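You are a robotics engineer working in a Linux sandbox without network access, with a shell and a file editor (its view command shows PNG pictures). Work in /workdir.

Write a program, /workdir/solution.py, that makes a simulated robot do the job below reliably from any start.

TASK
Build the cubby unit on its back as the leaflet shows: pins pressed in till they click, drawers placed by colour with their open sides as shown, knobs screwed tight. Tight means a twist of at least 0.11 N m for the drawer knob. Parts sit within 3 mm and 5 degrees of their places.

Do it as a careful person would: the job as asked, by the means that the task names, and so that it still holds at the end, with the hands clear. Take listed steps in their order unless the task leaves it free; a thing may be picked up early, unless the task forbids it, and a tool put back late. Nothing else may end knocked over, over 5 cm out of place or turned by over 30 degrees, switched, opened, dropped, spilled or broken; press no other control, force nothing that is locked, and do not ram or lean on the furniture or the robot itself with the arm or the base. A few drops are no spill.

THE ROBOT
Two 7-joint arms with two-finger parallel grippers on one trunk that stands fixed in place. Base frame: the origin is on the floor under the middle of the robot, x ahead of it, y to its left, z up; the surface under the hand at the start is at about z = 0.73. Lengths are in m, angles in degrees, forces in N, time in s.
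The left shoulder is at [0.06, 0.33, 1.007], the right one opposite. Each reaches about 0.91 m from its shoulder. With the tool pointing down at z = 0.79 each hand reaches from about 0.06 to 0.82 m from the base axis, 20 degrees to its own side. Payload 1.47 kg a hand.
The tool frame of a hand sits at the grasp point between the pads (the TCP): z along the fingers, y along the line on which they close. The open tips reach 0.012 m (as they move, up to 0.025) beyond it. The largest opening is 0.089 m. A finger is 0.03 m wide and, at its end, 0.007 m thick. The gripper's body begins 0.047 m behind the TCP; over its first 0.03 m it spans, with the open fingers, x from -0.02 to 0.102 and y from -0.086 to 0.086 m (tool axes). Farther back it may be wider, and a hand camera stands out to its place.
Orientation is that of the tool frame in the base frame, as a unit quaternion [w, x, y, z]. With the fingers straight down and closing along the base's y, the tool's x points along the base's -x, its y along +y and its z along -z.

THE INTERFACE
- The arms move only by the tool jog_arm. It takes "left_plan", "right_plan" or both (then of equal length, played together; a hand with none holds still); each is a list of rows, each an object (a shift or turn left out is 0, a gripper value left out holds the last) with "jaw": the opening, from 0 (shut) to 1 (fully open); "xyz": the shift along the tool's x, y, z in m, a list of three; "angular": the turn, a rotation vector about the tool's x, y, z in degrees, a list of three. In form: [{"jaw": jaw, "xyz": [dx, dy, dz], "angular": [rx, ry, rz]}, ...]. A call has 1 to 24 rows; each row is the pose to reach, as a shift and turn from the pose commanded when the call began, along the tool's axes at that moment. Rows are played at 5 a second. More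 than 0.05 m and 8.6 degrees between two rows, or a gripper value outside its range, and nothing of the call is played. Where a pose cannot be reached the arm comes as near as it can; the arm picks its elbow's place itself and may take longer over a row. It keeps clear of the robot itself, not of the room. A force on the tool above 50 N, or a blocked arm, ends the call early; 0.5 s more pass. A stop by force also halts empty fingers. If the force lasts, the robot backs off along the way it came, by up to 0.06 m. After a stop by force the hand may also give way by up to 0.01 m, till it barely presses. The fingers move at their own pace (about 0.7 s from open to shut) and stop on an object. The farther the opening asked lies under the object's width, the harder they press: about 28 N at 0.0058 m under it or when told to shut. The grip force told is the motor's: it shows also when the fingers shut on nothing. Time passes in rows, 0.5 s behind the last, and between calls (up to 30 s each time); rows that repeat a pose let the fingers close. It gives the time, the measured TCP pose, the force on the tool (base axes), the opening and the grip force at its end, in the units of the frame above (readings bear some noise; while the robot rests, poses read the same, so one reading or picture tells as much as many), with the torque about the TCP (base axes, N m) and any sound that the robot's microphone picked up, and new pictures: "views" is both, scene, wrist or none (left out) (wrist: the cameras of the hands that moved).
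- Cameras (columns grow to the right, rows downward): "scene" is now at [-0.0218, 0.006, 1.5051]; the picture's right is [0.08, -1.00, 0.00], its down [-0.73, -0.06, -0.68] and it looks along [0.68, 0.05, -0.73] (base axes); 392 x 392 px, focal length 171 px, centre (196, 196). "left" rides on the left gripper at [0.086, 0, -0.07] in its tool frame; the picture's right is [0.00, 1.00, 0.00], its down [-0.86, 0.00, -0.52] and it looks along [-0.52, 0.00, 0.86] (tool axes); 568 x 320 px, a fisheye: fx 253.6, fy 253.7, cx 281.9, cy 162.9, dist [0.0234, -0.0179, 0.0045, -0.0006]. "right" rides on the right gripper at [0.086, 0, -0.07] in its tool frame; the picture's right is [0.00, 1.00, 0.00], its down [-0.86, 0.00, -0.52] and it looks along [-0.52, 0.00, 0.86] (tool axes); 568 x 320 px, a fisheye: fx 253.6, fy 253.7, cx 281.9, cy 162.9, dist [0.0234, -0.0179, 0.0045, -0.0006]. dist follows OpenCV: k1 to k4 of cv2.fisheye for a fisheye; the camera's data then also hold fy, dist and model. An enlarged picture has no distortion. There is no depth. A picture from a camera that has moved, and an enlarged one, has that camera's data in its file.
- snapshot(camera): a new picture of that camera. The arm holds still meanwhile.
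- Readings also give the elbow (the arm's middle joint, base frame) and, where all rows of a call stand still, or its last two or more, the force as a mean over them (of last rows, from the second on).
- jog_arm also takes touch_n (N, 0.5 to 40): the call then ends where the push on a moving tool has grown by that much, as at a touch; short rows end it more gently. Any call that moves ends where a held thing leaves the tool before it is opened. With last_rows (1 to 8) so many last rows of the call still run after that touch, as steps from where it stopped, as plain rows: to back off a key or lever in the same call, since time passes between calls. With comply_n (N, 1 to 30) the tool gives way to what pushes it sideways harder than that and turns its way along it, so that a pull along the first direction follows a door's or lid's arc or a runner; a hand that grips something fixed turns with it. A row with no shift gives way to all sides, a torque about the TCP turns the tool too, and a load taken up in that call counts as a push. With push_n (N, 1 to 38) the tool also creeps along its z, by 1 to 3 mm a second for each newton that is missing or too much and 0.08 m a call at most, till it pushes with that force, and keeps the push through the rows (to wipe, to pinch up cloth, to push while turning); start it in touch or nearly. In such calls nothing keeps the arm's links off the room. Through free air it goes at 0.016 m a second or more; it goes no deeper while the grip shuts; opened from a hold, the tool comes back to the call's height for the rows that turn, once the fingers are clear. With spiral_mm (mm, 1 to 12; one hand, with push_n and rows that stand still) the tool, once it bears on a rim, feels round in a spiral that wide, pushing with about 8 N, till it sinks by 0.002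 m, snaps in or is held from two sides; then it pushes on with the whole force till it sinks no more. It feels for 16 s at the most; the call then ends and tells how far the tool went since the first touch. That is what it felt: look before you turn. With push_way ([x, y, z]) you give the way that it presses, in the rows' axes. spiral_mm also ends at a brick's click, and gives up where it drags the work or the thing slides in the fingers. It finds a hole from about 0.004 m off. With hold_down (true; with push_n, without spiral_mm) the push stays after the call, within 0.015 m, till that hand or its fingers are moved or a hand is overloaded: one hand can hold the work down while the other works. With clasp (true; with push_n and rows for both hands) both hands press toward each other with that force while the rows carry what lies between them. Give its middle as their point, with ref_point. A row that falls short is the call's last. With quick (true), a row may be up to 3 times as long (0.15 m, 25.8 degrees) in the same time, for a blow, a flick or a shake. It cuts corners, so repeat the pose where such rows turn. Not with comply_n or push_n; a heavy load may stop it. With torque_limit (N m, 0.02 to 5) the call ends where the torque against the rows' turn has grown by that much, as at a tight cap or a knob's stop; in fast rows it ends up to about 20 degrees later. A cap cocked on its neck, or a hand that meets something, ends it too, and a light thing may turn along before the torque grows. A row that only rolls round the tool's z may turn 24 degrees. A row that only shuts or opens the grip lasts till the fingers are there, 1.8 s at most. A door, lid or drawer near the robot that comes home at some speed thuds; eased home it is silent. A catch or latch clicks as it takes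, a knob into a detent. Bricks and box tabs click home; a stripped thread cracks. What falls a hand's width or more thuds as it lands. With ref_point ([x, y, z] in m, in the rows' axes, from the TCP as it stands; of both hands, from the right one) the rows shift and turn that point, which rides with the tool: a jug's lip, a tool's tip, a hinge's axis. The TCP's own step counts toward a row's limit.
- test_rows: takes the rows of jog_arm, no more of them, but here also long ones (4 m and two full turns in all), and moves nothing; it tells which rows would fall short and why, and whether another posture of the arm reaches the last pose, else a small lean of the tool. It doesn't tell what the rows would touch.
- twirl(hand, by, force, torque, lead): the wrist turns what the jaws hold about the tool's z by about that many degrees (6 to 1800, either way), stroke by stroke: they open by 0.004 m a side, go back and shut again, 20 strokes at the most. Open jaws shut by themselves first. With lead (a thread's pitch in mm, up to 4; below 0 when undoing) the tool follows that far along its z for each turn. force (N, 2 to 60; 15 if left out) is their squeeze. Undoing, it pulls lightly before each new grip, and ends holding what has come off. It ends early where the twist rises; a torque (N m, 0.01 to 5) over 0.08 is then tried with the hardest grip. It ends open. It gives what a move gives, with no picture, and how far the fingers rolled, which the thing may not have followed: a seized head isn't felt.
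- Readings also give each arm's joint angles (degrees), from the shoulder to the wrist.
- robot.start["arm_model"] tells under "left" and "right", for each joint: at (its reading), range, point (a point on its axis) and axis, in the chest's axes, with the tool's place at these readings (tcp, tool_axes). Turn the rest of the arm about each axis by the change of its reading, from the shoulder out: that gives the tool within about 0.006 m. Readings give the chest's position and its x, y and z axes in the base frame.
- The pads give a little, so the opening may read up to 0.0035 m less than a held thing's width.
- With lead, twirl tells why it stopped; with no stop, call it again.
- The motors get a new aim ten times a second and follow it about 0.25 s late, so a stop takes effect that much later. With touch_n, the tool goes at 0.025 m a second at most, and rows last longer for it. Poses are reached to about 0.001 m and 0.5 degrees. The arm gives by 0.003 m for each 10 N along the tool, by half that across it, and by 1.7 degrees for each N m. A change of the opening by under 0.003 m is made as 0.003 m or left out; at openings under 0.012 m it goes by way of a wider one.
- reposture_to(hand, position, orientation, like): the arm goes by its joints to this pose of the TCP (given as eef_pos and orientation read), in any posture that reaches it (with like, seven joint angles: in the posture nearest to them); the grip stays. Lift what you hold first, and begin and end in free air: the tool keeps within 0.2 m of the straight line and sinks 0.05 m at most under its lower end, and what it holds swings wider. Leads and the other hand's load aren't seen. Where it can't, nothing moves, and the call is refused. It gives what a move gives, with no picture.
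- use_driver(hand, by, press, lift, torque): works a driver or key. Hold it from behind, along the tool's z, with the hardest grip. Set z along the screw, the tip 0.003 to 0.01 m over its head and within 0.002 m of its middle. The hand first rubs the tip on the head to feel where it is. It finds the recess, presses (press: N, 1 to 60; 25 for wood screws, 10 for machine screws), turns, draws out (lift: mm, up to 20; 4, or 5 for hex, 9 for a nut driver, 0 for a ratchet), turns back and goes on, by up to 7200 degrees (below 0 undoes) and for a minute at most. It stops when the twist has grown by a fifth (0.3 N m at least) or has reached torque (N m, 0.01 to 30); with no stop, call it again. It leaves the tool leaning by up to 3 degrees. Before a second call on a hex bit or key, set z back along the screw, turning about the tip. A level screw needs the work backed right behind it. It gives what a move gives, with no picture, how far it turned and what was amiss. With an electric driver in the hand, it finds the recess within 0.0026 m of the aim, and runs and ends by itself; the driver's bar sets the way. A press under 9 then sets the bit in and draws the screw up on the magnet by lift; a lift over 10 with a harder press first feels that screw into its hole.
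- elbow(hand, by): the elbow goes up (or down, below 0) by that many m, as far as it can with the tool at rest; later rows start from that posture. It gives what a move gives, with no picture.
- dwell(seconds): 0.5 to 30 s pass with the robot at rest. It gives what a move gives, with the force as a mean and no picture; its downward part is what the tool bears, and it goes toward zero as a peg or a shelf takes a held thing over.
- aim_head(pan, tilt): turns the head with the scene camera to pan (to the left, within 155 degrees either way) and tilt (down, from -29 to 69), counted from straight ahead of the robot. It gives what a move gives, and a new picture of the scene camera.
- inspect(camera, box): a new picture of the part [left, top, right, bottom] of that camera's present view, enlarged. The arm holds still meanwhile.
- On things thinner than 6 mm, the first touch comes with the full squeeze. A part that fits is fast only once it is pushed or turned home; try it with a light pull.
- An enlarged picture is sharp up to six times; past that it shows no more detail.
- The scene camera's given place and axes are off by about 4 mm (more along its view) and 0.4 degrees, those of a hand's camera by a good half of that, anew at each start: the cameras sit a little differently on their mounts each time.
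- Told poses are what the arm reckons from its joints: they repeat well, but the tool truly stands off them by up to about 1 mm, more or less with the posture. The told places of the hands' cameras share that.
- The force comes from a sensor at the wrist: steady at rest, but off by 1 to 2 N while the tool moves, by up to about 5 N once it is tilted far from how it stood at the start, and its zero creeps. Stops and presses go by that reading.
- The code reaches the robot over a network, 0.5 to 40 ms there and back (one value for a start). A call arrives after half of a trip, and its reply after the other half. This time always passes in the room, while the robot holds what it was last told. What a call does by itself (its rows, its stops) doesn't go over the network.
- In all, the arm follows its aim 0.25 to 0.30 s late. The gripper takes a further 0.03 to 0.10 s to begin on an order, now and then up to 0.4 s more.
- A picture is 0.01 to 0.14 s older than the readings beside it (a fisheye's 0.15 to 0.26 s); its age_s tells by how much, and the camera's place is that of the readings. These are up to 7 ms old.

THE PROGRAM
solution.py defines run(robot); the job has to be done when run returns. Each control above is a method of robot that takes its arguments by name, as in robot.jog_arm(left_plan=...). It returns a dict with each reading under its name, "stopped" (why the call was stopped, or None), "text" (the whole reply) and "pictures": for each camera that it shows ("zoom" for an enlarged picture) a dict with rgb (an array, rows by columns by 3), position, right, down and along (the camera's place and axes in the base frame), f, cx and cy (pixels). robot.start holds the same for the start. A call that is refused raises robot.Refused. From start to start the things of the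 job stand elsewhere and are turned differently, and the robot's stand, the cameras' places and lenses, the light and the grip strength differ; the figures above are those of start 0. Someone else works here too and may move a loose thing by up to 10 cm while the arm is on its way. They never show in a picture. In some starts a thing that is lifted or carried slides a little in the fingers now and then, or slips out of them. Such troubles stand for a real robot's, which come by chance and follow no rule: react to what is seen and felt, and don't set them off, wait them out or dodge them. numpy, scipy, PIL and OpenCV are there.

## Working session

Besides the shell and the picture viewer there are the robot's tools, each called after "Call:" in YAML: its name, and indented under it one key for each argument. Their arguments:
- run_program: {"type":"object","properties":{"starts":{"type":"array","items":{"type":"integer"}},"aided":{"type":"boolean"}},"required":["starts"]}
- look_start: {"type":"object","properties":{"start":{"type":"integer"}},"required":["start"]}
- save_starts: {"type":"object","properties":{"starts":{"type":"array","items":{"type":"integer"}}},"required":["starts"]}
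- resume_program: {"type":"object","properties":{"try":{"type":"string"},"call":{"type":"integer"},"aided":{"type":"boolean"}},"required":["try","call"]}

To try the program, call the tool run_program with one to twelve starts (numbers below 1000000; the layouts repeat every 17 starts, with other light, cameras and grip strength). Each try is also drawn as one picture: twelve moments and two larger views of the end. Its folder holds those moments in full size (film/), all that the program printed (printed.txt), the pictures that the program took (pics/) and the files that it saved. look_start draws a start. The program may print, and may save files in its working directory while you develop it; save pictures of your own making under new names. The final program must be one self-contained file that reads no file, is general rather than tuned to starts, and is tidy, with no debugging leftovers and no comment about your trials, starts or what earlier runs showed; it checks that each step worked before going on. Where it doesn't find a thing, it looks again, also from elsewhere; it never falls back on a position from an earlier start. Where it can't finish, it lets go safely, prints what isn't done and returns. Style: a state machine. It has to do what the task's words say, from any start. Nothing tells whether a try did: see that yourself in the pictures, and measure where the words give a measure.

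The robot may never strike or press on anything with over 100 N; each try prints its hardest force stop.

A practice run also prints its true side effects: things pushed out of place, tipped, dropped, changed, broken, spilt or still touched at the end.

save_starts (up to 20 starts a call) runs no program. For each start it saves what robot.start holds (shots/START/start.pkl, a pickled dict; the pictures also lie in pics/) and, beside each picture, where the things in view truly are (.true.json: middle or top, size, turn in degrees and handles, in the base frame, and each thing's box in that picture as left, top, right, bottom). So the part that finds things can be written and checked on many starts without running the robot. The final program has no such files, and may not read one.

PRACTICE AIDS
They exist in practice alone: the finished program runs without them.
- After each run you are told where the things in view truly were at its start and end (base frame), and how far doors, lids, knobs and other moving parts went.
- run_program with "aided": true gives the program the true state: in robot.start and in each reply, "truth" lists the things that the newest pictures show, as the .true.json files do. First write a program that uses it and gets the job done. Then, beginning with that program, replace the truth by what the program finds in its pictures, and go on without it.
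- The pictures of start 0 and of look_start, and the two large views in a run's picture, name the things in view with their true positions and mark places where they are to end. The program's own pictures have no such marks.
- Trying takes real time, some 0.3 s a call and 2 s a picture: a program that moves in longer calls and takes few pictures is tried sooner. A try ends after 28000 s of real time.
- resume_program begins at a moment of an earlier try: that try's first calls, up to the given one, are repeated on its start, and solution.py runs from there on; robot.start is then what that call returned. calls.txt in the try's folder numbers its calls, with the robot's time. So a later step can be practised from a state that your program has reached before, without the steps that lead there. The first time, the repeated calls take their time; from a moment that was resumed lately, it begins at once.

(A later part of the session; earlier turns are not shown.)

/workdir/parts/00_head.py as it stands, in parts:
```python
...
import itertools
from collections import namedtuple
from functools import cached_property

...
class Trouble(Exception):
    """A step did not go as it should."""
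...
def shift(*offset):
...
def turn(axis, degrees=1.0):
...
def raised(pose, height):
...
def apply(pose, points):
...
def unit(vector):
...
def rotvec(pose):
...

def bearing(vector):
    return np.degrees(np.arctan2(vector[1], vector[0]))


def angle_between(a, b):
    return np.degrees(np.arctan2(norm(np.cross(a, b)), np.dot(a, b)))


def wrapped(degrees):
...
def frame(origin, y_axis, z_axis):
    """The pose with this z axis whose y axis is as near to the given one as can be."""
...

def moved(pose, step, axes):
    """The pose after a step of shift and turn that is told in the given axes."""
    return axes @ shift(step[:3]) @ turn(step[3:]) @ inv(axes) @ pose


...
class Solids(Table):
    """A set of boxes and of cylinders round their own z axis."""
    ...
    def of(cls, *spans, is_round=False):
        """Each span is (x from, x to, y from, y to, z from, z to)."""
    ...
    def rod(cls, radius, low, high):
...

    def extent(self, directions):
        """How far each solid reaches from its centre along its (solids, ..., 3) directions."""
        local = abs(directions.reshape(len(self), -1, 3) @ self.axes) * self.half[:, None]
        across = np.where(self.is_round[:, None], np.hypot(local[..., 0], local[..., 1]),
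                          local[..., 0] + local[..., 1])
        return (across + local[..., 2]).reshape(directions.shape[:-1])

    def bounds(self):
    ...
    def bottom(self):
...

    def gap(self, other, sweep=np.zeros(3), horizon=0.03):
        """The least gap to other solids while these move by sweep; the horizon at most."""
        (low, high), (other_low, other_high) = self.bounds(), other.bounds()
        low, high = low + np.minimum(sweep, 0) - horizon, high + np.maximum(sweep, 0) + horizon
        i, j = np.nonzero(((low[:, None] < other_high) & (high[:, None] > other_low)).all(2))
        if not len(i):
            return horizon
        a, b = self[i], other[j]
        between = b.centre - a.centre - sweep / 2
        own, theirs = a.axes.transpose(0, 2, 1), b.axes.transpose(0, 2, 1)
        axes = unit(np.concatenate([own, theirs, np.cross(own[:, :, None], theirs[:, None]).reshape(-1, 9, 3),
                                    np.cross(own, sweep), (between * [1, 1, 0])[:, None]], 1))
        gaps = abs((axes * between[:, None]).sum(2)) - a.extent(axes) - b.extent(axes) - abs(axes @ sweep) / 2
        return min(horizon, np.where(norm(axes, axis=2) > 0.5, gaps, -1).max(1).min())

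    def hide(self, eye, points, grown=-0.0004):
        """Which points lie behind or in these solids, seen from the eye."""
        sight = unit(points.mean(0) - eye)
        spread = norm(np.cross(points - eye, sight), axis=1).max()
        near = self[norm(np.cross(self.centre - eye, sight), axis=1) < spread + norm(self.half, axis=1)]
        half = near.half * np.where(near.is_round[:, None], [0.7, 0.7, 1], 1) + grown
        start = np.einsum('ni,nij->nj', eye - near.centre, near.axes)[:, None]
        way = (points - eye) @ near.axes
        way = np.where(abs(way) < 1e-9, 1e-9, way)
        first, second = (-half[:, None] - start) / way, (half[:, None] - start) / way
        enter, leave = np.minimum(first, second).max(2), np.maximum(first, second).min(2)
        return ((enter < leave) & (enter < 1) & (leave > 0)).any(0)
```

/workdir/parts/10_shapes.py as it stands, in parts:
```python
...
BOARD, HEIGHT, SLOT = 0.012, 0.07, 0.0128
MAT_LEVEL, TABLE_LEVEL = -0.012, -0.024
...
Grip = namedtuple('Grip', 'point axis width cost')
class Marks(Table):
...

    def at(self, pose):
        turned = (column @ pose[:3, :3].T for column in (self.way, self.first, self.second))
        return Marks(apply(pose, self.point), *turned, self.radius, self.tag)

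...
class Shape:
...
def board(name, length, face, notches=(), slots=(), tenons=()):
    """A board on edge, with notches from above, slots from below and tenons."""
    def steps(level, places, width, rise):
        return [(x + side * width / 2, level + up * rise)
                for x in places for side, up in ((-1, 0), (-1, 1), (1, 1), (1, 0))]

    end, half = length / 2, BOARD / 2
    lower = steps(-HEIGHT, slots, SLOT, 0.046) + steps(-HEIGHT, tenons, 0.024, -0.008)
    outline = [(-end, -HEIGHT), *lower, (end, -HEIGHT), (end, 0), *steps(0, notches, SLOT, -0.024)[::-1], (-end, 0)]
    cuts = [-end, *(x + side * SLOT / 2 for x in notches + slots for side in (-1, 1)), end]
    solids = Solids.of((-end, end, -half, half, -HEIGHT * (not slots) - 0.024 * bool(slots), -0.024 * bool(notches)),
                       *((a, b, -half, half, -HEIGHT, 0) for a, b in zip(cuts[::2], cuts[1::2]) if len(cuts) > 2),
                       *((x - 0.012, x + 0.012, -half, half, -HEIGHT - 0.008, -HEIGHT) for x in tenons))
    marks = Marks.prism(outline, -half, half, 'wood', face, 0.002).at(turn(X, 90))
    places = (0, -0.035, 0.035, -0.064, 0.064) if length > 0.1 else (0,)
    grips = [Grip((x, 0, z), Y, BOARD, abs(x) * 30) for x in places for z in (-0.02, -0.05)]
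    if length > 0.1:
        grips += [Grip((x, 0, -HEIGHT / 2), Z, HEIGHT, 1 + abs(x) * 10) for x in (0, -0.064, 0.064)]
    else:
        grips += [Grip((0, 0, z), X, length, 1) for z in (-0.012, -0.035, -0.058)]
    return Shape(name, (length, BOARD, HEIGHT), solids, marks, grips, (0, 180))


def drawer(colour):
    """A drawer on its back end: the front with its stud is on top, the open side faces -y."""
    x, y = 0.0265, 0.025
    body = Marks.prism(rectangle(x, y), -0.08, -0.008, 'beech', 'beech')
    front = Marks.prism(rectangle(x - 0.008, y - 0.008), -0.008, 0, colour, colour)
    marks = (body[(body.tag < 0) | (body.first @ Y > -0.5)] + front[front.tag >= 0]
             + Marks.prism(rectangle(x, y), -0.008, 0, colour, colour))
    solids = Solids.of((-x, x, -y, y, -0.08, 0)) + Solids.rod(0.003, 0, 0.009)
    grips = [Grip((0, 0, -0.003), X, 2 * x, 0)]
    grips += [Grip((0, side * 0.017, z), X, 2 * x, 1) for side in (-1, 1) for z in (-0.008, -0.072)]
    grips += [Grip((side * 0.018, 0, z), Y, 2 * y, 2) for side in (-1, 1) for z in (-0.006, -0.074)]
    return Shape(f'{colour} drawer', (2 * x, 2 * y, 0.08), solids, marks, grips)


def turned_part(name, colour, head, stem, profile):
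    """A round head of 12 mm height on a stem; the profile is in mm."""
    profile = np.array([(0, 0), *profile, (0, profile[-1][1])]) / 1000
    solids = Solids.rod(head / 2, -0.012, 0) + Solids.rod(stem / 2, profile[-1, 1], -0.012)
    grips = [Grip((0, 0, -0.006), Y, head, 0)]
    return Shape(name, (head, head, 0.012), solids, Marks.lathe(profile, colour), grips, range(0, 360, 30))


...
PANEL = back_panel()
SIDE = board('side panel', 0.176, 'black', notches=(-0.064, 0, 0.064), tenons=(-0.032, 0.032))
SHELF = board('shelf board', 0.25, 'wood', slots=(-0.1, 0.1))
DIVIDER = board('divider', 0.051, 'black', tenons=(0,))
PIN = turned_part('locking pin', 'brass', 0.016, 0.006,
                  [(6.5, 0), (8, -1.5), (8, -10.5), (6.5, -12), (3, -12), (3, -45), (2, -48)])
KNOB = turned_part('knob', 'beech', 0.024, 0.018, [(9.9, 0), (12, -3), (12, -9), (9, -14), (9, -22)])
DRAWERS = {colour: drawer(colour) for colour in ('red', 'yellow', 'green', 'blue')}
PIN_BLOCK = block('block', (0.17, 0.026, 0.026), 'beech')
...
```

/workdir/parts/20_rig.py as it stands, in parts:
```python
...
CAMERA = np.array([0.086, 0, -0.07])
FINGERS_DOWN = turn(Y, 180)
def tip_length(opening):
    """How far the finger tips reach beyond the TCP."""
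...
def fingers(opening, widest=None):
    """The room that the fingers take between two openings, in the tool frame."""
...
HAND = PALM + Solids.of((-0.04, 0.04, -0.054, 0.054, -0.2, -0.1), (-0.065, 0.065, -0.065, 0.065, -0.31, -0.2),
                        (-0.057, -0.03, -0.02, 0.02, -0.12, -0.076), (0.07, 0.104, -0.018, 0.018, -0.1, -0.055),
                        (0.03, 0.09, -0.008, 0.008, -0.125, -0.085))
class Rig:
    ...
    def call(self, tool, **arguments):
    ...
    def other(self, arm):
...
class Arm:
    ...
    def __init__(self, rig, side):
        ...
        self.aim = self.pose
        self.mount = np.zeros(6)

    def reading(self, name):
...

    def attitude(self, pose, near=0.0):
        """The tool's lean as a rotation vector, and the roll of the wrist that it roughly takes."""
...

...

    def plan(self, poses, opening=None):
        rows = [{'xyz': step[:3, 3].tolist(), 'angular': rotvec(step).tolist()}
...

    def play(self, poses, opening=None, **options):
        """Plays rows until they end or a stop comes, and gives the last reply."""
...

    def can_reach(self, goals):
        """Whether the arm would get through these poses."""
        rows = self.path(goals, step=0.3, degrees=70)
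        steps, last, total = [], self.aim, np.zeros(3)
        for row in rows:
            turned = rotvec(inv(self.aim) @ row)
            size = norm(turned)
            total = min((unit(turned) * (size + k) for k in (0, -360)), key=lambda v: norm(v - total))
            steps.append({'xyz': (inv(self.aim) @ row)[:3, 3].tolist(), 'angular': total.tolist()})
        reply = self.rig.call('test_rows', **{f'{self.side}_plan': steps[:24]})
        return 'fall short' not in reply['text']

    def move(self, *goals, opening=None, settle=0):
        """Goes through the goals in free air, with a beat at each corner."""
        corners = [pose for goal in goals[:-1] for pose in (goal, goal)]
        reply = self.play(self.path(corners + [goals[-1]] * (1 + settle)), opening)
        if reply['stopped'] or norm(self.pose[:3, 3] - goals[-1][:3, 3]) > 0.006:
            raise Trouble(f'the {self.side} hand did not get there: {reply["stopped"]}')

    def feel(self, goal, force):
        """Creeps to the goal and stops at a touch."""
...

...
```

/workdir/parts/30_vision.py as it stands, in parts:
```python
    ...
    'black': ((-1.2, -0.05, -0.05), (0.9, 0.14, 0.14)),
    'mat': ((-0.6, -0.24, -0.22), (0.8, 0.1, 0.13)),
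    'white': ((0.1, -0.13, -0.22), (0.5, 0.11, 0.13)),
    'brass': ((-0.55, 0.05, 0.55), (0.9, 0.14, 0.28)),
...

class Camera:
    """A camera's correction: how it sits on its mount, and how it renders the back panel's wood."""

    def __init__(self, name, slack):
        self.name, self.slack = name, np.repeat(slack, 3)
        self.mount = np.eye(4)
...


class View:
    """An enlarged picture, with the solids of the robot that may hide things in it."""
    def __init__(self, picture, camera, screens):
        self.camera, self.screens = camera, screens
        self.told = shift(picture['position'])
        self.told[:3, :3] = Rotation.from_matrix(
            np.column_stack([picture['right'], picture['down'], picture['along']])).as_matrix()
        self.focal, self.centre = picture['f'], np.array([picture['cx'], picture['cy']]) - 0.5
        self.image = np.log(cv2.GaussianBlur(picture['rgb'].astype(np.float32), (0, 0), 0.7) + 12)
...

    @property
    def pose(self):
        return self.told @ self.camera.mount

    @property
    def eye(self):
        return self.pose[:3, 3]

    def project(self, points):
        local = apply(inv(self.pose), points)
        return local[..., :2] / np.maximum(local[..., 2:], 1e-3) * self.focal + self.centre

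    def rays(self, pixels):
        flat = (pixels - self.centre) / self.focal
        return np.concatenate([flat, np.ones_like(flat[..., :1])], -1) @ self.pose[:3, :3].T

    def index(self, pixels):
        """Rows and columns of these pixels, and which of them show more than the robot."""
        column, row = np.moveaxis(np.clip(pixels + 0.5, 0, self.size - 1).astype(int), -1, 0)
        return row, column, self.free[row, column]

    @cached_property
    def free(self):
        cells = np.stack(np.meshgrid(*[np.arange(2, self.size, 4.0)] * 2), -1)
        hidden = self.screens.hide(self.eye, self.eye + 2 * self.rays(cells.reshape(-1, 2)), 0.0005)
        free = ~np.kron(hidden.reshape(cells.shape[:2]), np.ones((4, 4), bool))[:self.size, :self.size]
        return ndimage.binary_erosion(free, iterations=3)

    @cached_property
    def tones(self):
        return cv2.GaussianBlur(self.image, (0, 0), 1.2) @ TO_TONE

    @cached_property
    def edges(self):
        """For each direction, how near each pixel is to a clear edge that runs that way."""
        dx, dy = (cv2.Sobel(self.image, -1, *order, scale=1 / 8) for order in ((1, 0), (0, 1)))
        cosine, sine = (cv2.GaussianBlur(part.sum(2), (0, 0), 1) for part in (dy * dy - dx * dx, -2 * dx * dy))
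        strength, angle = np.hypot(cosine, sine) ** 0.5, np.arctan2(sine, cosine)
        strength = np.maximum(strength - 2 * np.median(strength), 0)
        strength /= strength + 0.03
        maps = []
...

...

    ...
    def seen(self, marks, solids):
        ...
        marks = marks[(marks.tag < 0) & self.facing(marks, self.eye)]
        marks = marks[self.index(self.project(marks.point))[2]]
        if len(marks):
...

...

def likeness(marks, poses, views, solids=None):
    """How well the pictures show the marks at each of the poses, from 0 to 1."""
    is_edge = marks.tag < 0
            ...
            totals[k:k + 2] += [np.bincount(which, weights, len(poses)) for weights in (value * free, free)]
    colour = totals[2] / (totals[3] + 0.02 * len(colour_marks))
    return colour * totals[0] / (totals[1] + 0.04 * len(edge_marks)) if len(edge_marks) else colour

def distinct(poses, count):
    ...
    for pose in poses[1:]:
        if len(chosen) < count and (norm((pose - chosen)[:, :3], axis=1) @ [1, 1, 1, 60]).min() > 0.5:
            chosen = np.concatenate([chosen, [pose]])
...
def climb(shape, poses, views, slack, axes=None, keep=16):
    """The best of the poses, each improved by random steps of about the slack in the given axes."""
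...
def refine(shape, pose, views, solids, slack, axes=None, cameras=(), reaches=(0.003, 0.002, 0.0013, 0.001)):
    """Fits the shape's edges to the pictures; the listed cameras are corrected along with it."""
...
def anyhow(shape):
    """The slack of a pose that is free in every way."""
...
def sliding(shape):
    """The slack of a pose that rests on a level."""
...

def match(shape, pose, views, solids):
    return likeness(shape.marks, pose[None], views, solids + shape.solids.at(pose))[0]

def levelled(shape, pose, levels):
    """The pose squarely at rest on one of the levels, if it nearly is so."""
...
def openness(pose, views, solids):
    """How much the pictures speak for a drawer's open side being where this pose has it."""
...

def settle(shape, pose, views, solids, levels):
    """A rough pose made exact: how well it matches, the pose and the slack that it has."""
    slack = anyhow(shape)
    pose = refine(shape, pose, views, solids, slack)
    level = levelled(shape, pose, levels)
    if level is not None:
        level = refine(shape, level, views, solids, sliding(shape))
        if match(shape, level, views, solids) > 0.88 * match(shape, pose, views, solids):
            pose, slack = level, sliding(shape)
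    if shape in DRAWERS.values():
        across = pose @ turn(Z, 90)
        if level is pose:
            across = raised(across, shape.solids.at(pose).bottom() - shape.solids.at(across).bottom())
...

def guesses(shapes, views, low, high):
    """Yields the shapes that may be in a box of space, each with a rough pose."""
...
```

View /workdir/tmp/a.png

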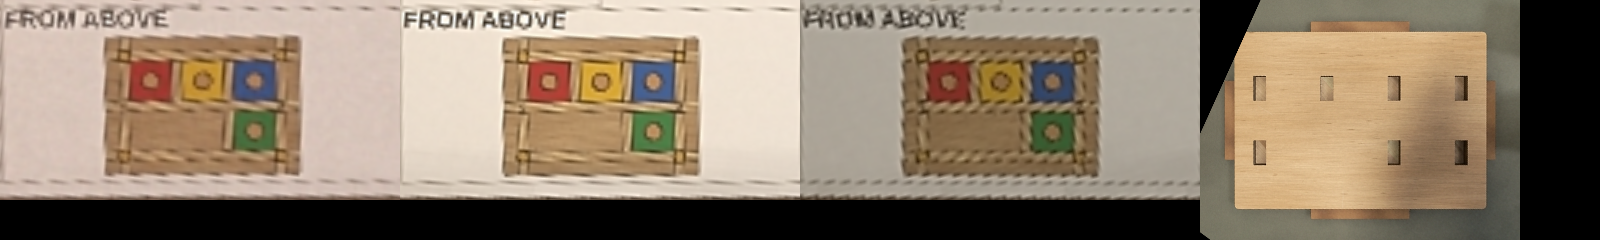

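```bash
cd /workdir; python3 - <<'E'
s=open('parts/00_head.py').read()
a=s.index("    def at(self, pose):\n        return Solids"); b=s.index("    def extent(")
s=s[:a]+'''    def at(self, poses):
        """These solids at a pose, or at each of several poses."""
        poses = np.reshape(poses, (-1, 1, 4, 4))
        centres = (poses[..., :3, :3] @ self.centre[..., None])[..., 0] + poses[..., :3, 3]
        return Solids(centres.reshape(-1, 3), (poses[..., :3, :3] @ self.axes).reshape(-1, 3, 3),
                      np.tile(self.half, (len(poses), 1)), np.tile(self.is_round, len(poses)))

'''+s[b:]
a=s.index("    def gap(self"); b=s.index("    def hide(")
s=s[:a]+'''    def gaps(self, poses, other, sweeps=np.zeros(3), horizon=0.012):
        """At each pose, the least gap to the other solids on the way of its sweep; the horizon at most."""
        gaps = np.full(len(poses), horizon)
        sweeps = np.broadcast_to(sweeps, (len(poses), 3))
        other_low, other_high = other.bounds()
        for first in range(0, len(poses), 200):
            own = self.at(poses[first:first + 200])
            sweep = np.repeat(sweeps[first:first + 200], len(self), 0)
            low, high = own.bounds()
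            low, high = low + np.minimum(sweep, 0) - horizon, high + np.maximum(sweep, 0) + horizon
            near = np.nonzero(((low.min(0) < other_high) & (high.max(0) > other_low)).all(1))[0]
            i, j = np.nonzero(((low[:, None] < other_high[near]) & (high[:, None] > other_low[near])).all(2))
            if len(i):
                np.minimum.at(gaps, first + i // len(self), own[i].separations(other[near[j]], sweep[i]))
        return gaps

    def gap(self, other):
        return self.gaps(np.eye(4)[None], other)[0]

    def separations(self, other, sweeps):
        """The widest gap along any parting axis between each swept solid and its counterpart."""
        between = other.centre - self.centre - sweeps / 2
        own, theirs = self.axes.transpose(0, 2, 1), other.axes.transpose(0, 2, 1)
        axes = unit(np.concatenate([own, theirs, np.cross(own[:, :, None], theirs[:, None]).reshape(-1, 9, 3),
                                    np.cross(own, sweeps[:, None]), (between * [1, 1, 0])[:, None]], 1))
        gaps = (abs(axes @ between[..., None]) - abs(axes @ sweeps[..., None]) / 2)[..., 0]
        return np.where(norm(axes, axis=2) > 0.5, gaps - self.extent(axes) - other.extent(axes), -1).max(1)

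'''+s[b:]
s=s.replace('''def bearing(vector):
    return np.degrees(np.arctan2(vector[1], vector[0]))''','''def bearing(vector):
    return np.degrees(np.arctan2(vector[..., 1], vector[..., 0]))''')
s=s.replace("np.arctan2(norm(np.cross(a, b)), np.dot(a, b))","np.arctan2(norm(np.cross(a, b), axis=-1), (a * b).sum(-1))")
s=s.replace("from functools import cached_property","from enum import Enum, auto\nfrom functools import cache, cached_property")
s=s.replace('''def moved(pose''','''def apart(a, b, lever=0.05):
    """How far poses differ, with a turn counted as the way that it makes at the end of the lever."""
    return norm((a - b)[..., :3, :], axis=-2) @ [lever / 2, lever / 2, lever / 2, 1]


def moved(pose''')
open('parts/00_head.py','w').write(s)

s=open('parts/10_shapes.py').read()
s=s.replace("grips = [Grip((x, 0, z), Y, BOARD, abs(x) * 30) for x in places for z in (-0.02, -0.05)]","grips = [Grip((x, 0, z), Y, BOARD, abs(x) * 30 + cost) for x in places for z, cost in ((-0.025, 0), (-0.045, 2))]")
s=s.replace("grips = [Grip((0, 0, -0.003), X, 2 * x, 0)]","grips = [Grip((0, 0, -0.0095), X, 2 * x, 0)]")
s=s.replace("grips = [Grip((0, 0, -0.006), Y, head, 0)]","grips = [Grip((0, 0, -0.012), Y, head, 0), Grip((0, 0, -0.006), Y, head, 0.7)]")
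open('parts/10_shapes.py','w').write(s)

s=open('parts/30_vision.py').read()
s=s.replace("'mat': ((-0.6, -0.24, -0.22), (0.8, 0.1, 0.13))","'mat': ((-0.5, -0.17, -0.15), (0.8, 0.09, 0.12))").replace("'white': ((0.1, -0.13, -0.22)","'white': ((0.05, -0.09, -0.2)")
s=s.replace("(norm((pose - chosen)[:, :3], axis=1) @ [1, 1, 1, 60]).min() > 0.5","apart(pose, chosen, 0.03).min() > 0.008")
s=s.replace('''def likeness(marks, poses, views, solids=None):
    """How well the pictures show the marks at each of the poses, from 0 to 1."""''','''def likeness(marks, poses, views, solids=None, trust=0.0):
    """How well the pictures show the marks at each pose, from 0 to 1; it tends to trust where few are in sight."""''')
s=s.replace('''    colour = totals[2] / (totals[3] + 0.02 * len(colour_marks))
    return colour * totals[0] / (totals[1] + 0.04 * len(edge_marks)) if len(edge_marks) else colour''','''    edge, colour = ((totals[k] + share * trust) / (totals[k + 1] + share + 1e-9)
                    for k, share in ((0, 0.04 * len(edge_marks)), (2, 0.02 * len(colour_marks))))
    return edge * colour if len(edge_marks) else colour''')
s=s.replace('''def match(shape, pose, views, solids):
    return likeness(shape.marks, pose[None], views, solids + shape.solids.at(pose))[0]''','''def match(shape, pose, views, solids, trust=0.0):
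    return likeness(shape.marks, pose[None], views, solids + shape.solids.at(pose), trust)[0]''')
a=s.index("def settle("); b=s.index("def guesses(")
s=s[:a]+'''def settle(shape, pose, views, solids, levels):
    """A rough pose made exact, and the slack that it has."""
    pose = refine(shape, pose, views, solids, anyhow(shape))
    level = levelled(shape, pose, levels)
    if level is not None:
        level = refine(shape, level, views, solids, sliding(shape))
        if match(shape, level, views, solids) > 0.88 * match(shape, pose, views, solids):
            return level, sliding(shape)
    return pose, anyhow(shape) / 3


'''+s[b:]
open('parts/30_vision.py','w').write(s)

s=open('parts/20_rig.py').read()
s=s.replace("        self.mount = np.zeros(6)\n","        self.mishaps = []\n")
a=s.index("    def attitude("); b=s.index("    def plan(")
s=s[:a]+'''    @property
    def solids(self):
        """The room that the arm takes, with the limbs drawn generously."""
        joints = [self.shoulder, np.array(self.reading('elbow')), self.wrist(self.pose)]
        limbs = sum(Solids.rod(0.125, -0.08, norm(end - start) + 0.08).at(frame(start, X + Y, end - start))
                    for start, end in zip(joints, joints[1:]))
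        return limbs + (HAND + fingers(self.opening)).at(self.pose)

    def wrist(self, poses):
        return poses[..., :3, 3] - self.hand_length * poses[..., :3, 2]

    def outreach(self, poses):
        return bearing(self.wrist(poses) - self.shoulder)

    def roll_for(self, poses, near=0.0):
        """The roll of the wrist that poses roughly take."""
        x, z = poses[..., :3, 0], poses[..., :3, 2]
        heading = bearing(x + x[..., 2:] * (z - Z) / np.maximum(1 - z[..., 2:], 1e-6))
        return near + wrapped(heading - self.outreach(poses) - near)

    def effort(self, poses):
        """How awkward poses are for this arm; infinite where they are out of reach."""
        tool_z, to_wrist = poses[..., :3, 2], self.wrist(poses) - self.shoulder
        aside = norm(np.cross(to_wrist, tool_z), axis=-1)
        slack = self.length - np.hypot((to_wrist * tool_z).sum(-1), aside - self.wrist_offset)
        roll = abs(self.roll_for(poses))
        effort = (np.maximum(0, 0.05 - slack) * 50 + np.maximum(0, roll - 115) / 15
                  + np.maximum(0, 0.24 - norm(to_wrist, axis=-1)) * 30 + (angle_between(-Z, tool_z) / 28) ** 2)
        for pose in self.mishaps:
            effort = effort + 8 * np.exp(-(apart(poses, raised(pose, 0.05)) / 0.09) ** 2)
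        return np.where((slack < 0.008) | (roll > 155), np.inf, effort)

    def path(self, goals, step=0.048, degrees=8.3):
        """Rows along straight lines through the goals; the wrist turns the way that it is free to."""
        def lean(pose):
            return unit(np.cross(-Z, pose[:3, 2])) * angle_between(-Z, pose[:3, 2])

        rows, last = [], self.aim
        roll = self.roll_for(last, self.roll)
        for goal in goals:
            next_roll = self.roll_for(goal, roll if norm(rotvec(inv(last) @ goal)) < 15 else 0)
            start, end = last[:3, 3], goal[:3, 3]
            heading = roll + self.outreach(last)
            swing = next_roll - roll + wrapped(self.outreach(goal) - self.outreach(last))
            count = int(np.ceil(max(norm(end - start) / step, 1e-6,
                                    1.1 * np.hypot(swing, norm(lean(goal) - lean(last))) / degrees)))
            for share in np.arange(1, count + 1) / count:
                rows.append(shift(start + share * (end - start)) @ turn(lean(last) + share * (lean(goal) - lean(last)))
                            @ turn(Z, heading + share * swing + 180) @ FINGERS_DOWN)
            last, roll = goal, next_roll
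        return rows

'''+s[b:]
a=s.index("    def can_reach("); b=s.index("    def feel(")
s=s[:a]+'''    def can_reach(self, goals):
        """Whether the arm would get through these poses."""
        reply = self.rig.call('test_rows', **self.plan(self.path(goals, step=0.3, degrees=45)[:24]))
        return 'fall short' not in reply['text']

    def move(self, *goals, opening=None, settle=0):
        """Goes through the goals in free air, with a beat at each corner."""
        corners = [pose for goal in goals[:-1] for pose in (goal, goal)]
        reply = self.play(self.path(corners + [goals[-1]] * (1 + settle)), opening)
        if reply['stopped'] or norm(self.pose[:3, 3] - goals[-1][:3, 3]) > 0.006:
            raise Trouble(f'the {self.side} hand did not get there: {reply["stopped"]}')

    def reposture(self, goal):
        """Goes to a pose high up in whatever posture reaches it."""
        quaternion = np.roll(Rotation.from_matrix(goal[:3, :3]).as_quat(), 1)
        self.rig.call('reposture_to', hand=self.side, position=goal[:3, 3].tolist(), orientation=quaternion.tolist())
        self.aim = self.pose

'''+s[b:]
open('parts/20_rig.py','w').write(s)
E
cat > parts/35_eyes.py <<'E'


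class Eyes:
    """Takes enlarged pictures with the three cameras."""

    def __init__(self, rig):
        self.rig = rig
        self.lenses = dict(rig.readings['pictures'])
        self.cameras = {'scene': Camera((0.005, 0.5)), 'left': Camera((0.002, 0.3)), 'right': Camera((0.002, 0.3))}
        self.seats = {arm.side: inv(arm.pose) @ told_pose(self.lenses[arm.side]) for arm in rig.arms}

    def picture(self, arm, point, radius):
        """A picture of the space round a point, from this arm's hand or else from the head."""
        name = arm.side if arm else 'scene'
        lens = self.lenses[name]
        local = apply(inv(arm.pose @ self.seats[name] if arm else told_pose(lens)), point)
        off_axis, angle = np.arctan2(norm(local[:2]), local[2]), np.arctan(radius / norm(local))
        pixel = (lens['cx'], lens['cy']) + lens['f'] * unit(local[:2]) * (off_axis if arm else np.tan(off_axis))
        size = np.array(lens['rgb'].shape[1::-1])
        half = int(np.clip(lens['f'] * angle, size[0] / 12 + 1, 145))
        left, top = np.clip(pixel - half, 0, size - 2 * half).astype(int).tolist()
        reply = self.rig.call('inspect', camera=name, box=[left, top, left + 2 * half, top + 2 * half])
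        screens = sum(fingers(arm.opening).at(arm.pose) if other is arm else other.solids for other in self.rig.arms)
        return View(reply['pictures']['zoom'], self.cameras[name], screens)

    def turn_head(self, pan):
        self.lenses['scene'] = self.rig.call('aim_head', pan=pan, tilt=50)['pictures']['scene']


def viewpoint(point, azimuth, slant, distance):
    """The tool's pose from which its camera sees the point above the fingers."""
    tool = turn(Z, azimuth + 180) @ turn(Y, 22 - slant) @ FINGERS_DOWN
    eye = point + distance * (turn(Z, azimuth) @ turn(Y, slant))[:3, 2]
    return shift(eye - tool[:3, :3] @ CAMERA) @ tool
E
cat > parts/40_world.py <<'E'


# ---------------------------------------------------------------- what is where

Fit = namedtuple('Fit', 'entry engaged rises force')
"""How a part goes in: the heights above its place at which it first meets the unit, at which it is
surely on its way and from which it may be let go, and the force that counts as a touch."""

FITS = {SIDE: Fit(0.008, 0.0055, (0,), 12), SHELF: Fit(0.07, 0.012, (0,), 12), DIVIDER: Fit(0.078, 0.0055, (0,), 10),
        PIN: Fit(0.036, 0.026, (0.014,), 7), KNOB: Fit(0.009, 0.012, (0,), 4),
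        **{shape: Fit(0.07, 0.03, (0.002, 0.008, 0.014, 0.022), 8) for shape in DRAWERS.values()}}
CELLS = [(-0.032, -0.2 / 3), (0.032, -0.2 / 3), (0.032, 0), (0.032, 0.2 / 3)]
FURNITURE = Solids.of((-0.6, 0.6, -0.9, 0.9, -0.1, TABLE_LEVEL), (-0.23, 0.138, -0.45, 0.45, -0.1, MAT_LEVEL),
                      (-0.099, 0.099, -0.05, 0.05, MAT_LEVEL, -0.002), (-0.04, 0.04, -0.136, 0.136, MAT_LEVEL, -0.002))
LEVELS = np.array([TABLE_LEVEL, MAT_LEVEL, 0, -0.008, HEIGHT])


class Part:
    """A thing that was found, with its pose and the ways in which that pose may be off."""

    def __init__(self, shape, pose, slack):
        self.shape, self.pose, self.slack = shape, pose, slack
        self.votes = np.zeros(4)

    @property
    def solids(self):
        return self.shape.solids.at(self.pose)

    @property
    def middle(self):
        return apply(self.pose, self.shape.middle)

    def orient(self, views, solids):
        """Settles what the outline leaves open: a drawer's open side, or the spin of a round part."""
        if self.shape.is_round:
            tilted = abs(self.pose[2, 2]) < 0.999
            self.pose = frame(self.pose[:3, 3], np.cross(Z, self.pose[:3, 2]) if tilted else Y, self.pose[:3, 2])
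        elif self.shape in DRAWERS.values():
            turned = [self.pose @ turn(Z, 90 * k) for k in range(4)]
            self.votes += [2 * match(self.shape, pose, views, solids) + openness(pose, views, solids)
                           for pose in turned]
            self.pose, self.votes = turned[self.votes.argmax()], np.roll(self.votes, -self.votes.argmax())


class Step:
    """One place on the unit, or on the drawer of an earlier step, and the part that has been put there."""

    def __init__(self, shape, place, on=None):
        self.shape, self.fit, self.place, self.on = shape, FITS[shape], place, on
        self.part, self.fast = None, False

    @property
    def target(self):
        return self.place if self.on is None else shift(*self.on.part.pose[:2, 3], self.place[2, 3])

    def rise(self, part):
        """How high a part stands over this place; infinite if it is not lined up with it."""
        offset = inv(self.target) @ part.pose
        skew = (angle_between(offset[:3, 2], Z) / 2 if self.shape.is_round
                else min(norm(rotvec(offset @ symmetry)) for symmetry in self.shape.symmetry))
        lined_up = part.shape is self.shape and norm(offset[:2, 3]) < 0.0035 and skew < 4.5
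        return abs(offset[2, 3]) if lined_up else np.inf

    @property
    def done(self):
        return self.part is not None and self.fast and self.rise(self.part) < 0.0028


def leaflet_steps(origin, colours):
    """The leaflet's steps in their order, for a back panel at this pose and these colours of the cells."""
    def place(x, y, z, degrees=0):
        return origin @ shift(x, y, z) @ turn(Z, degrees)

    drawers = [Step(DRAWERS[colour], place(*cell, 0.08, -90)) for colour, cell in zip(colours, CELLS)]
    return [*(Step(SIDE, place(0, y, HEIGHT)) for y in (-0.1, 0.1)),
            *(Step(SHELF, place(x, 0, HEIGHT, 90)) for x in (0.064, 0, -0.064)),
            *(Step(PIN, place(x, y, HEIGHT + 0.012)) for x in (0.064, -0.064) for y in (0.1, -0.1)),
            *(Step(DIVIDER, place(x, y / 3, HEIGHT)) for x, y in ((0.032, -0.1), (0.032, 0.1), (-0.032, -0.1))),
            *drawers, *(Step(KNOB, place(*cell, 0.102), on) for cell, on in zip(CELLS, drawers))]


class World:
    """What is known of the table: the unit's frame, the fixtures, the parts and the steps."""

    def __init__(self, origin):
        self.origin, self.props = origin, []
        self.parts, self.steps = [], []

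    @property
    def levels(self):
        return self.origin[2, 3] + LEVELS

    def solids(self, *without):
        return sum([(FURNITURE + PANEL.solids).at(self.origin), *self.props,
                    *(part.solids for part in self.parts if part not in without)])

    def loose(self, shape):
        placed = [step.part for step in self.steps]
        return [part for part in self.parts if part.shape is shape and part not in placed]

    def missing(self):
        """The shapes of which fewer are known than there must be."""
        wanted = Counter([PIN_BLOCK, *(step.shape for step in self.steps)])
        return wanted - Counter(part.shape for part in self.parts)

    def forget(self, part):
        self.parts = [other for other in self.parts if other is not part]
        self.sort_out()

    def sort_out(self):
        """Finds which part stands in the place of each step."""
        for step in self.steps:
            ready = step.on is None or step.on.part is not None
            part = next((part for part in self.parts if ready and step.rise(part) < step.fit.engaged), None)
            step.part, step.fast = part, step.fast and part is not None

    def add_racks(self):
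        """Each board that stands on the mat is flanked by the two blocks of its rack."""
        for part in self.parts:
            if part.shape.size[1] == BOARD and part.pose[2, 2] > 0.99:
                foot = part.solids.bottom() - part.pose[2, 3]
                self.props.append(Solids.of(*((-0.015, 0.015, side * 0.0065, side * 0.0185, foot, foot + 0.02)
                                              for side in (-1, 1))).at(part.pose))

    def confirm(self, part, views, axes=None, least=0.3):
        """Corrects a part's pose from the pictures; false if they do not show it there."""
        shape, solids = part.shape, self.solids(part)
        pose = climb(shape, part.pose[None], views, 0.6 * part.slack, axes)[0]
        fits = [refine(shape, start, views, solids, part.slack, axes) for start in (part.pose, pose)]
        scores = [match(shape, pose, views, solids, trust=0.65) for pose in fits]
        if max(scores) < least:
            return False
        part.pose = fits[int(scores[1] > 1.1 * scores[0])]
        part.orient(views, solids)
        return True

    def update(self, views, centre, reach, least):
        """Checks the parts round a point against the pictures, and finds those that are missing."""
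        for part in [part for part in self.parts if norm((part.middle - centre)[:2]) < reach]:
            if not self.confirm(part, views):
                self.forget(part)
        low = np.array([*centre[:2] - reach, self.levels[0]])
        rough = list(guesses(self.missing(), views, low, low + [2 * reach, 2 * reach, 0.17]))
        for is_round in (False, True):
            solids = self.solids()
            rated = [(match(shape, pose, views, solids), shape, pose) for shape, pose in rough
                     if shape.is_round == is_round]
            for score, shape, pose in sorted(rated, key=lambda entry: -entry[0]):
                if score > 0.5 * least and shape in self.missing():
                    self.consider(shape, pose, views, least)
        self.sort_out()

    def consider(self, shape, pose, views, least):
        """Takes a guess for a part if it shows well, has room and rests on something."""
        solids, body = self.solids(), shape.solids[:1] if shape.is_round else shape.solids
        if body.at(pose).gap(solids) < -0.006:
            return
        part = Part(shape, *settle(shape, pose, views, solids, self.levels))
        if (match(shape, part.pose, views, solids) > least and body.at(part.pose).gap(solids) > -0.004
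                and part.solids.gap(solids) < 0.004 and sum(view.shows(part.middle) for view in views) > 1):
            part.orient(views, solids)
            self.parts.append(part)
E
cat > parts/45_plan.py <<'E'


# ---------------------------------------------------------------- planning

BITE = 0.0045
SPREAD, LET_GO = 0.014, 0.007
STANDOFF = 0.075
Grasps = namedtuple('Grasps', 'tool width cost')
Leg = namedtuple('Leg', 'cost kind goal grasp')


@cache
def grasps_of(shape):
    """The ways to hold a shape: the tool's poses in its frame, the widths and what each costs."""
    rows = []
    for grip in shape.grips:
        axes = [spin[:3, :3] @ grip.axis for spin in shape.symmetry] if shape.is_round else [grip.axis, -grip.axis]
        tools = np.array([frame(grip.point, axis, Y if axis[2] else -Z) @ turn(Y, tilt)
                          @ shift(aside, 0, BITE - tip_length(grip.width))
                          for axis in axes for tilt in range(0, 360, 15) for aside in (0, -0.01, 0.01)])
        clear = (HAND + fingers(grip.width + 0.004)).gaps(tools, shape.solids) > 0.0015
        rows += [(tool, grip.width, grip.cost + 1.5 * (k % 3 > 0)) for k, tool in enumerate(tools) if clear[k]]
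    return Grasps(*map(np.array, zip(*rows)))


def crowding(gaps):
    return np.where(gaps < 0.0005, np.inf, 2.5 * (1 - gaps / 0.012) ** 2)


def strain(arm, shape, poses, solids, spread):
    """What it costs the arm to take or to leave a part at each pose, with each grasp."""
    grasps = grasps_of(shape)
    tools = np.array(poses)[:, None] @ grasps.tool
    cost = np.maximum(arm.effort(tools), arm.effort(raised(tools, 0.1)))
    cost[tools[..., 2, 2] > -0.45] = np.inf
    for width in set(grasps.width):
        hand = HAND + fingers(width, width + spread)
        which = np.isfinite(cost) & (grasps.width == width)
        gaps = hand.gaps(tools[which], solids, -STANDOFF * tools[which][:, :3, 2])
        gaps[gaps > 0] = np.minimum(gaps[gaps > 0], hand.gaps(tools[which][gaps > 0], solids, 0.1 * Z))
        cost[which] += crowding(gaps)
    return cost


class Routes:
    """For each arm and grasp, the cheapest next leg of a held part's way to the place of a step.

    A leg goes to the place itself, to a free spot on the mat for a new grasp, or to the other hand.
    """

    def __init__(self, arms, world, step, part):
        self.arms, self.world, self.part, self.shape = arms, world, part, part.shape
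        self.grasps, self.solids = grasps_of(part.shape), world.solids(part)
        self.legs = [[Leg(np.inf, None, None, None)] * len(self.grasps.cost) for _ in arms]
        rises, goals = zip(*((rise, raised(step.target @ symmetry, rise))
                             for symmetry in self.shape.symmetry[:1 if self.shape.is_round else 2]
                             for rise in step.fit.rises))
        costs = self.strains(goals, LET_GO) + 60 * np.array(rises)[:, None]
        if self.shape is KNOB:
            costs[..., self.grasps.tool[:, 2, 2] > -0.999] = np.inf
        self.offer(State.FIT, goals, costs)
        if self.shape.is_round:
            self.spin_freely()

    def strains(self, poses, spread=SPREAD):
        return np.array([strain(arm, self.shape, poses, self.solids, spread) for arm in self.arms])

    def costs(self):
        return np.array([[leg.cost for leg in legs] for legs in self.legs])

    def offer(self, kind, goals, costs):
        """Takes over those goals that are cheaper than what is known; costs are by arm, goal and grasp."""
        for a, n in zip(*np.nonzero(costs.min(1) < self.costs())):
            self.legs[a][n] = Leg(costs[a, :, n].min(), kind, goals[costs[a, :, n].argmin()], None)

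    def spin_freely(self):
        """A round part may arrive at any spin, so each grasp is as good as the best of its spun twins."""
        tools = self.grasps.tool
        for legs, spin in itertools.product(self.legs, self.shape.symmetry[1:]):
            for n, twin in enumerate(twins(self.shape, round(bearing(spin[:, 0])))):
                if legs[twin].cost < legs[n].cost:
                    legs[n] = legs[twin]._replace(goal=legs[twin].goal @ tools[twin] @ inv(tools[n]))

    def free_spots(self, count=3):
        """Spots on the mat with room round them, the handiest first."""
        grid = np.array([self.world.origin @ shift(x, y, MAT_LEVEL) for x in np.arange(-0.18, 0.1, 0.02)
                         for y in np.arange(-0.4, 0.41, 0.02)])
        radius = max(self.shape.size) / 2 if max(self.shape.size) < 0.1 else 0.05
        room = Solids.rod(radius, 0.05, 0.2).gaps(grid, self.solids[2:], -0.048 * Z, horizon=0.05)
        cost = norm(grid[:, :2, 3] - (0.45, 0), axis=1) - 6 * room
        spots = []
        for spot in grid[np.argsort(cost)][room[np.argsort(cost)] > 0.008]:
            if len(spots) < count and all(apart(spot, other) > 0.12 for other in spots):
                spots.append(spot)
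        return spots

    def rests(self):
        """Poses in which the part may be set down: upright, or lying if it is not upright now."""
        upright = self.part.pose[2, 2] > 0.85
        attitudes = [np.eye(4)] * (self.shape is not PIN)
        if self.shape is PIN or not upright:
            attitudes += ([turn(Y, 97 if self.shape is PIN else 100).T] if self.shape.is_round
                          else [turn(X, 90), turn(X, -90)] if self.shape.size[1] == BOARD
                          else [turn(Y, 90) @ turn(Z, degrees) for degrees in (0, 90, 180, 270)])
        poses = [spot @ turn(Z, degrees) @ attitude @ shift(-self.shape.middle) for spot in self.free_spots()
                 for attitude in attitudes for degrees in range(0, 360, 45 if attitude[2, 2] < 1 else 30)]
        poses = np.array([raised(pose, self.world.levels[1] - self.shape.solids.at(pose).bottom()) for pose in poses])
        return poses[self.shape.solids.gaps(poses, self.solids[2:]) > 0.006] if len(poses) else poses

    def allow_rests(self):
        rests = self.rests()
        if len(rests):
            strains = self.strains(rests)
            for _ in range(3):
                onward = (strains + self.grasps.cost + self.costs()[:, None]).min((0, 2))
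                self.offer(State.SET_DOWN, rests, strains + onward[:, None] + 6)

    def allow_handover(self, wanted):
        """Adds handovers in the air for the grasps that cost least by wanted."""
        poses = np.array([shift(0.45, 0, 1.08) @ turn(Z, a) @ turn(Y, b) @ turn(Z, c) @ shift(-self.shape.middle)
                          for a in range(0, 360, 30) for b in range(0, 181, 30) for c in range(0, 360, 30)])
        onward, (tools, widths, _) = self.costs() + self.grasps.cost, self.grasps

        def efforts(arm, which):
            hands = poses[:, None] @ tools[which]
            return np.where(arm.outward * arm.wrist(hands)[..., 1] > 0.12, arm.effort(hands), np.inf)

        for a, (giver, taker) in enumerate(itertools.permutations(self.arms)):
            takes = np.argsort(onward[1 - a])[:150]
            takes = takes[widths[takes] == widths[takes[0]]]
            hand, taking = HAND + fingers(widths[takes[0]], widths[takes[0]] + SPREAD), efforts(taker, takes)
            for n in np.argsort(wanted[a])[:min(60, np.isfinite(wanted[a]).sum())]:
                giving = (HAND + fingers(widths[n], widths[n] + LET_GO)).at(tools[n])
                gaps = hand.gaps(tools[takes], giving, -STANDOFF * tools[takes, :3, 2])
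                costs = (efforts(giver, [n]) + taking) / 2 + onward[1 - a, takes] + 3 * crowding(gaps - 0.003) + 8
                h, m = np.unravel_index(costs.argmin(), costs.shape)
                if costs[h, m] < self.legs[a][n].cost:
                    self.legs[a][n] = Leg(costs[h, m], State.HAND_OVER, poses[h], takes[m])

    def best(self, entry, detours=True):
        """The cheapest total, arm and grasp, given what it costs to come to hold the part each way."""
        if detours and (entry + self.costs()).min() > 9:
            self.allow_rests()
        if detours and (entry + self.costs()).min() > 22 and not self.shape.is_round:
            self.allow_handover(entry)
        totals = entry + self.costs()
        a, n = np.unravel_index(totals.argmin(), totals.shape)
        return totals[a, n], a, n

    def best_pick(self, detours):
        return self.best(self.strains([self.part.pose])[:, 0] + self.grasps.cost, detours)


@cache
def twins(shape, degrees):
    """For each grasp of a round shape, the one that lies so many degrees farther round."""
    tools = grasps_of(shape).tool
    return [apart(turn(Z, degrees) @ tool, tools).argmin() for tool in tools]
E
python3 - <<'E'
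s=open('/workdir/parts/30_vision.py').read()
s=s.replace('''    def __init__(self, name, slack):
        self.name, self.slack = name, np.repeat(slack, 3)''','''    def __init__(self, slack):
        self.slack = np.repeat(slack, 3)''')
s=s.replace('''        self.told = shift(picture['position'])
        self.told[:3, :3] = Rotation.from_matrix(
            np.column_stack([picture['right'], picture['down'], picture['along']])).as_matrix()
''','''        self.told = told_pose(picture)
''').replace('''class Camera:''','''def told_pose(picture):
    pose = shift(picture['position'])
    axes = np.column_stack([picture['right'], picture['down'], picture['along']])
    pose[:3, :3] = Rotation.from_matrix(axes).as_matrix()
    return pose


class Camera:''').replace('''    @cached_property
    def free(self):''','''    def shows(self, point):
        return self.index(self.project(point))[2]

    @cached_property
    def free(self):''').replace("marks = marks[self.index(self.project(marks.point))[2]]","marks = marks[self.shows(marks.point)]")
open('/workdir/parts/30_vision.py','w').write(s)
E
sed -i 's/^from collections import namedtuple/from collections import Counter, namedtuple/' parts/00_head.py
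```

```text
(no output)
```

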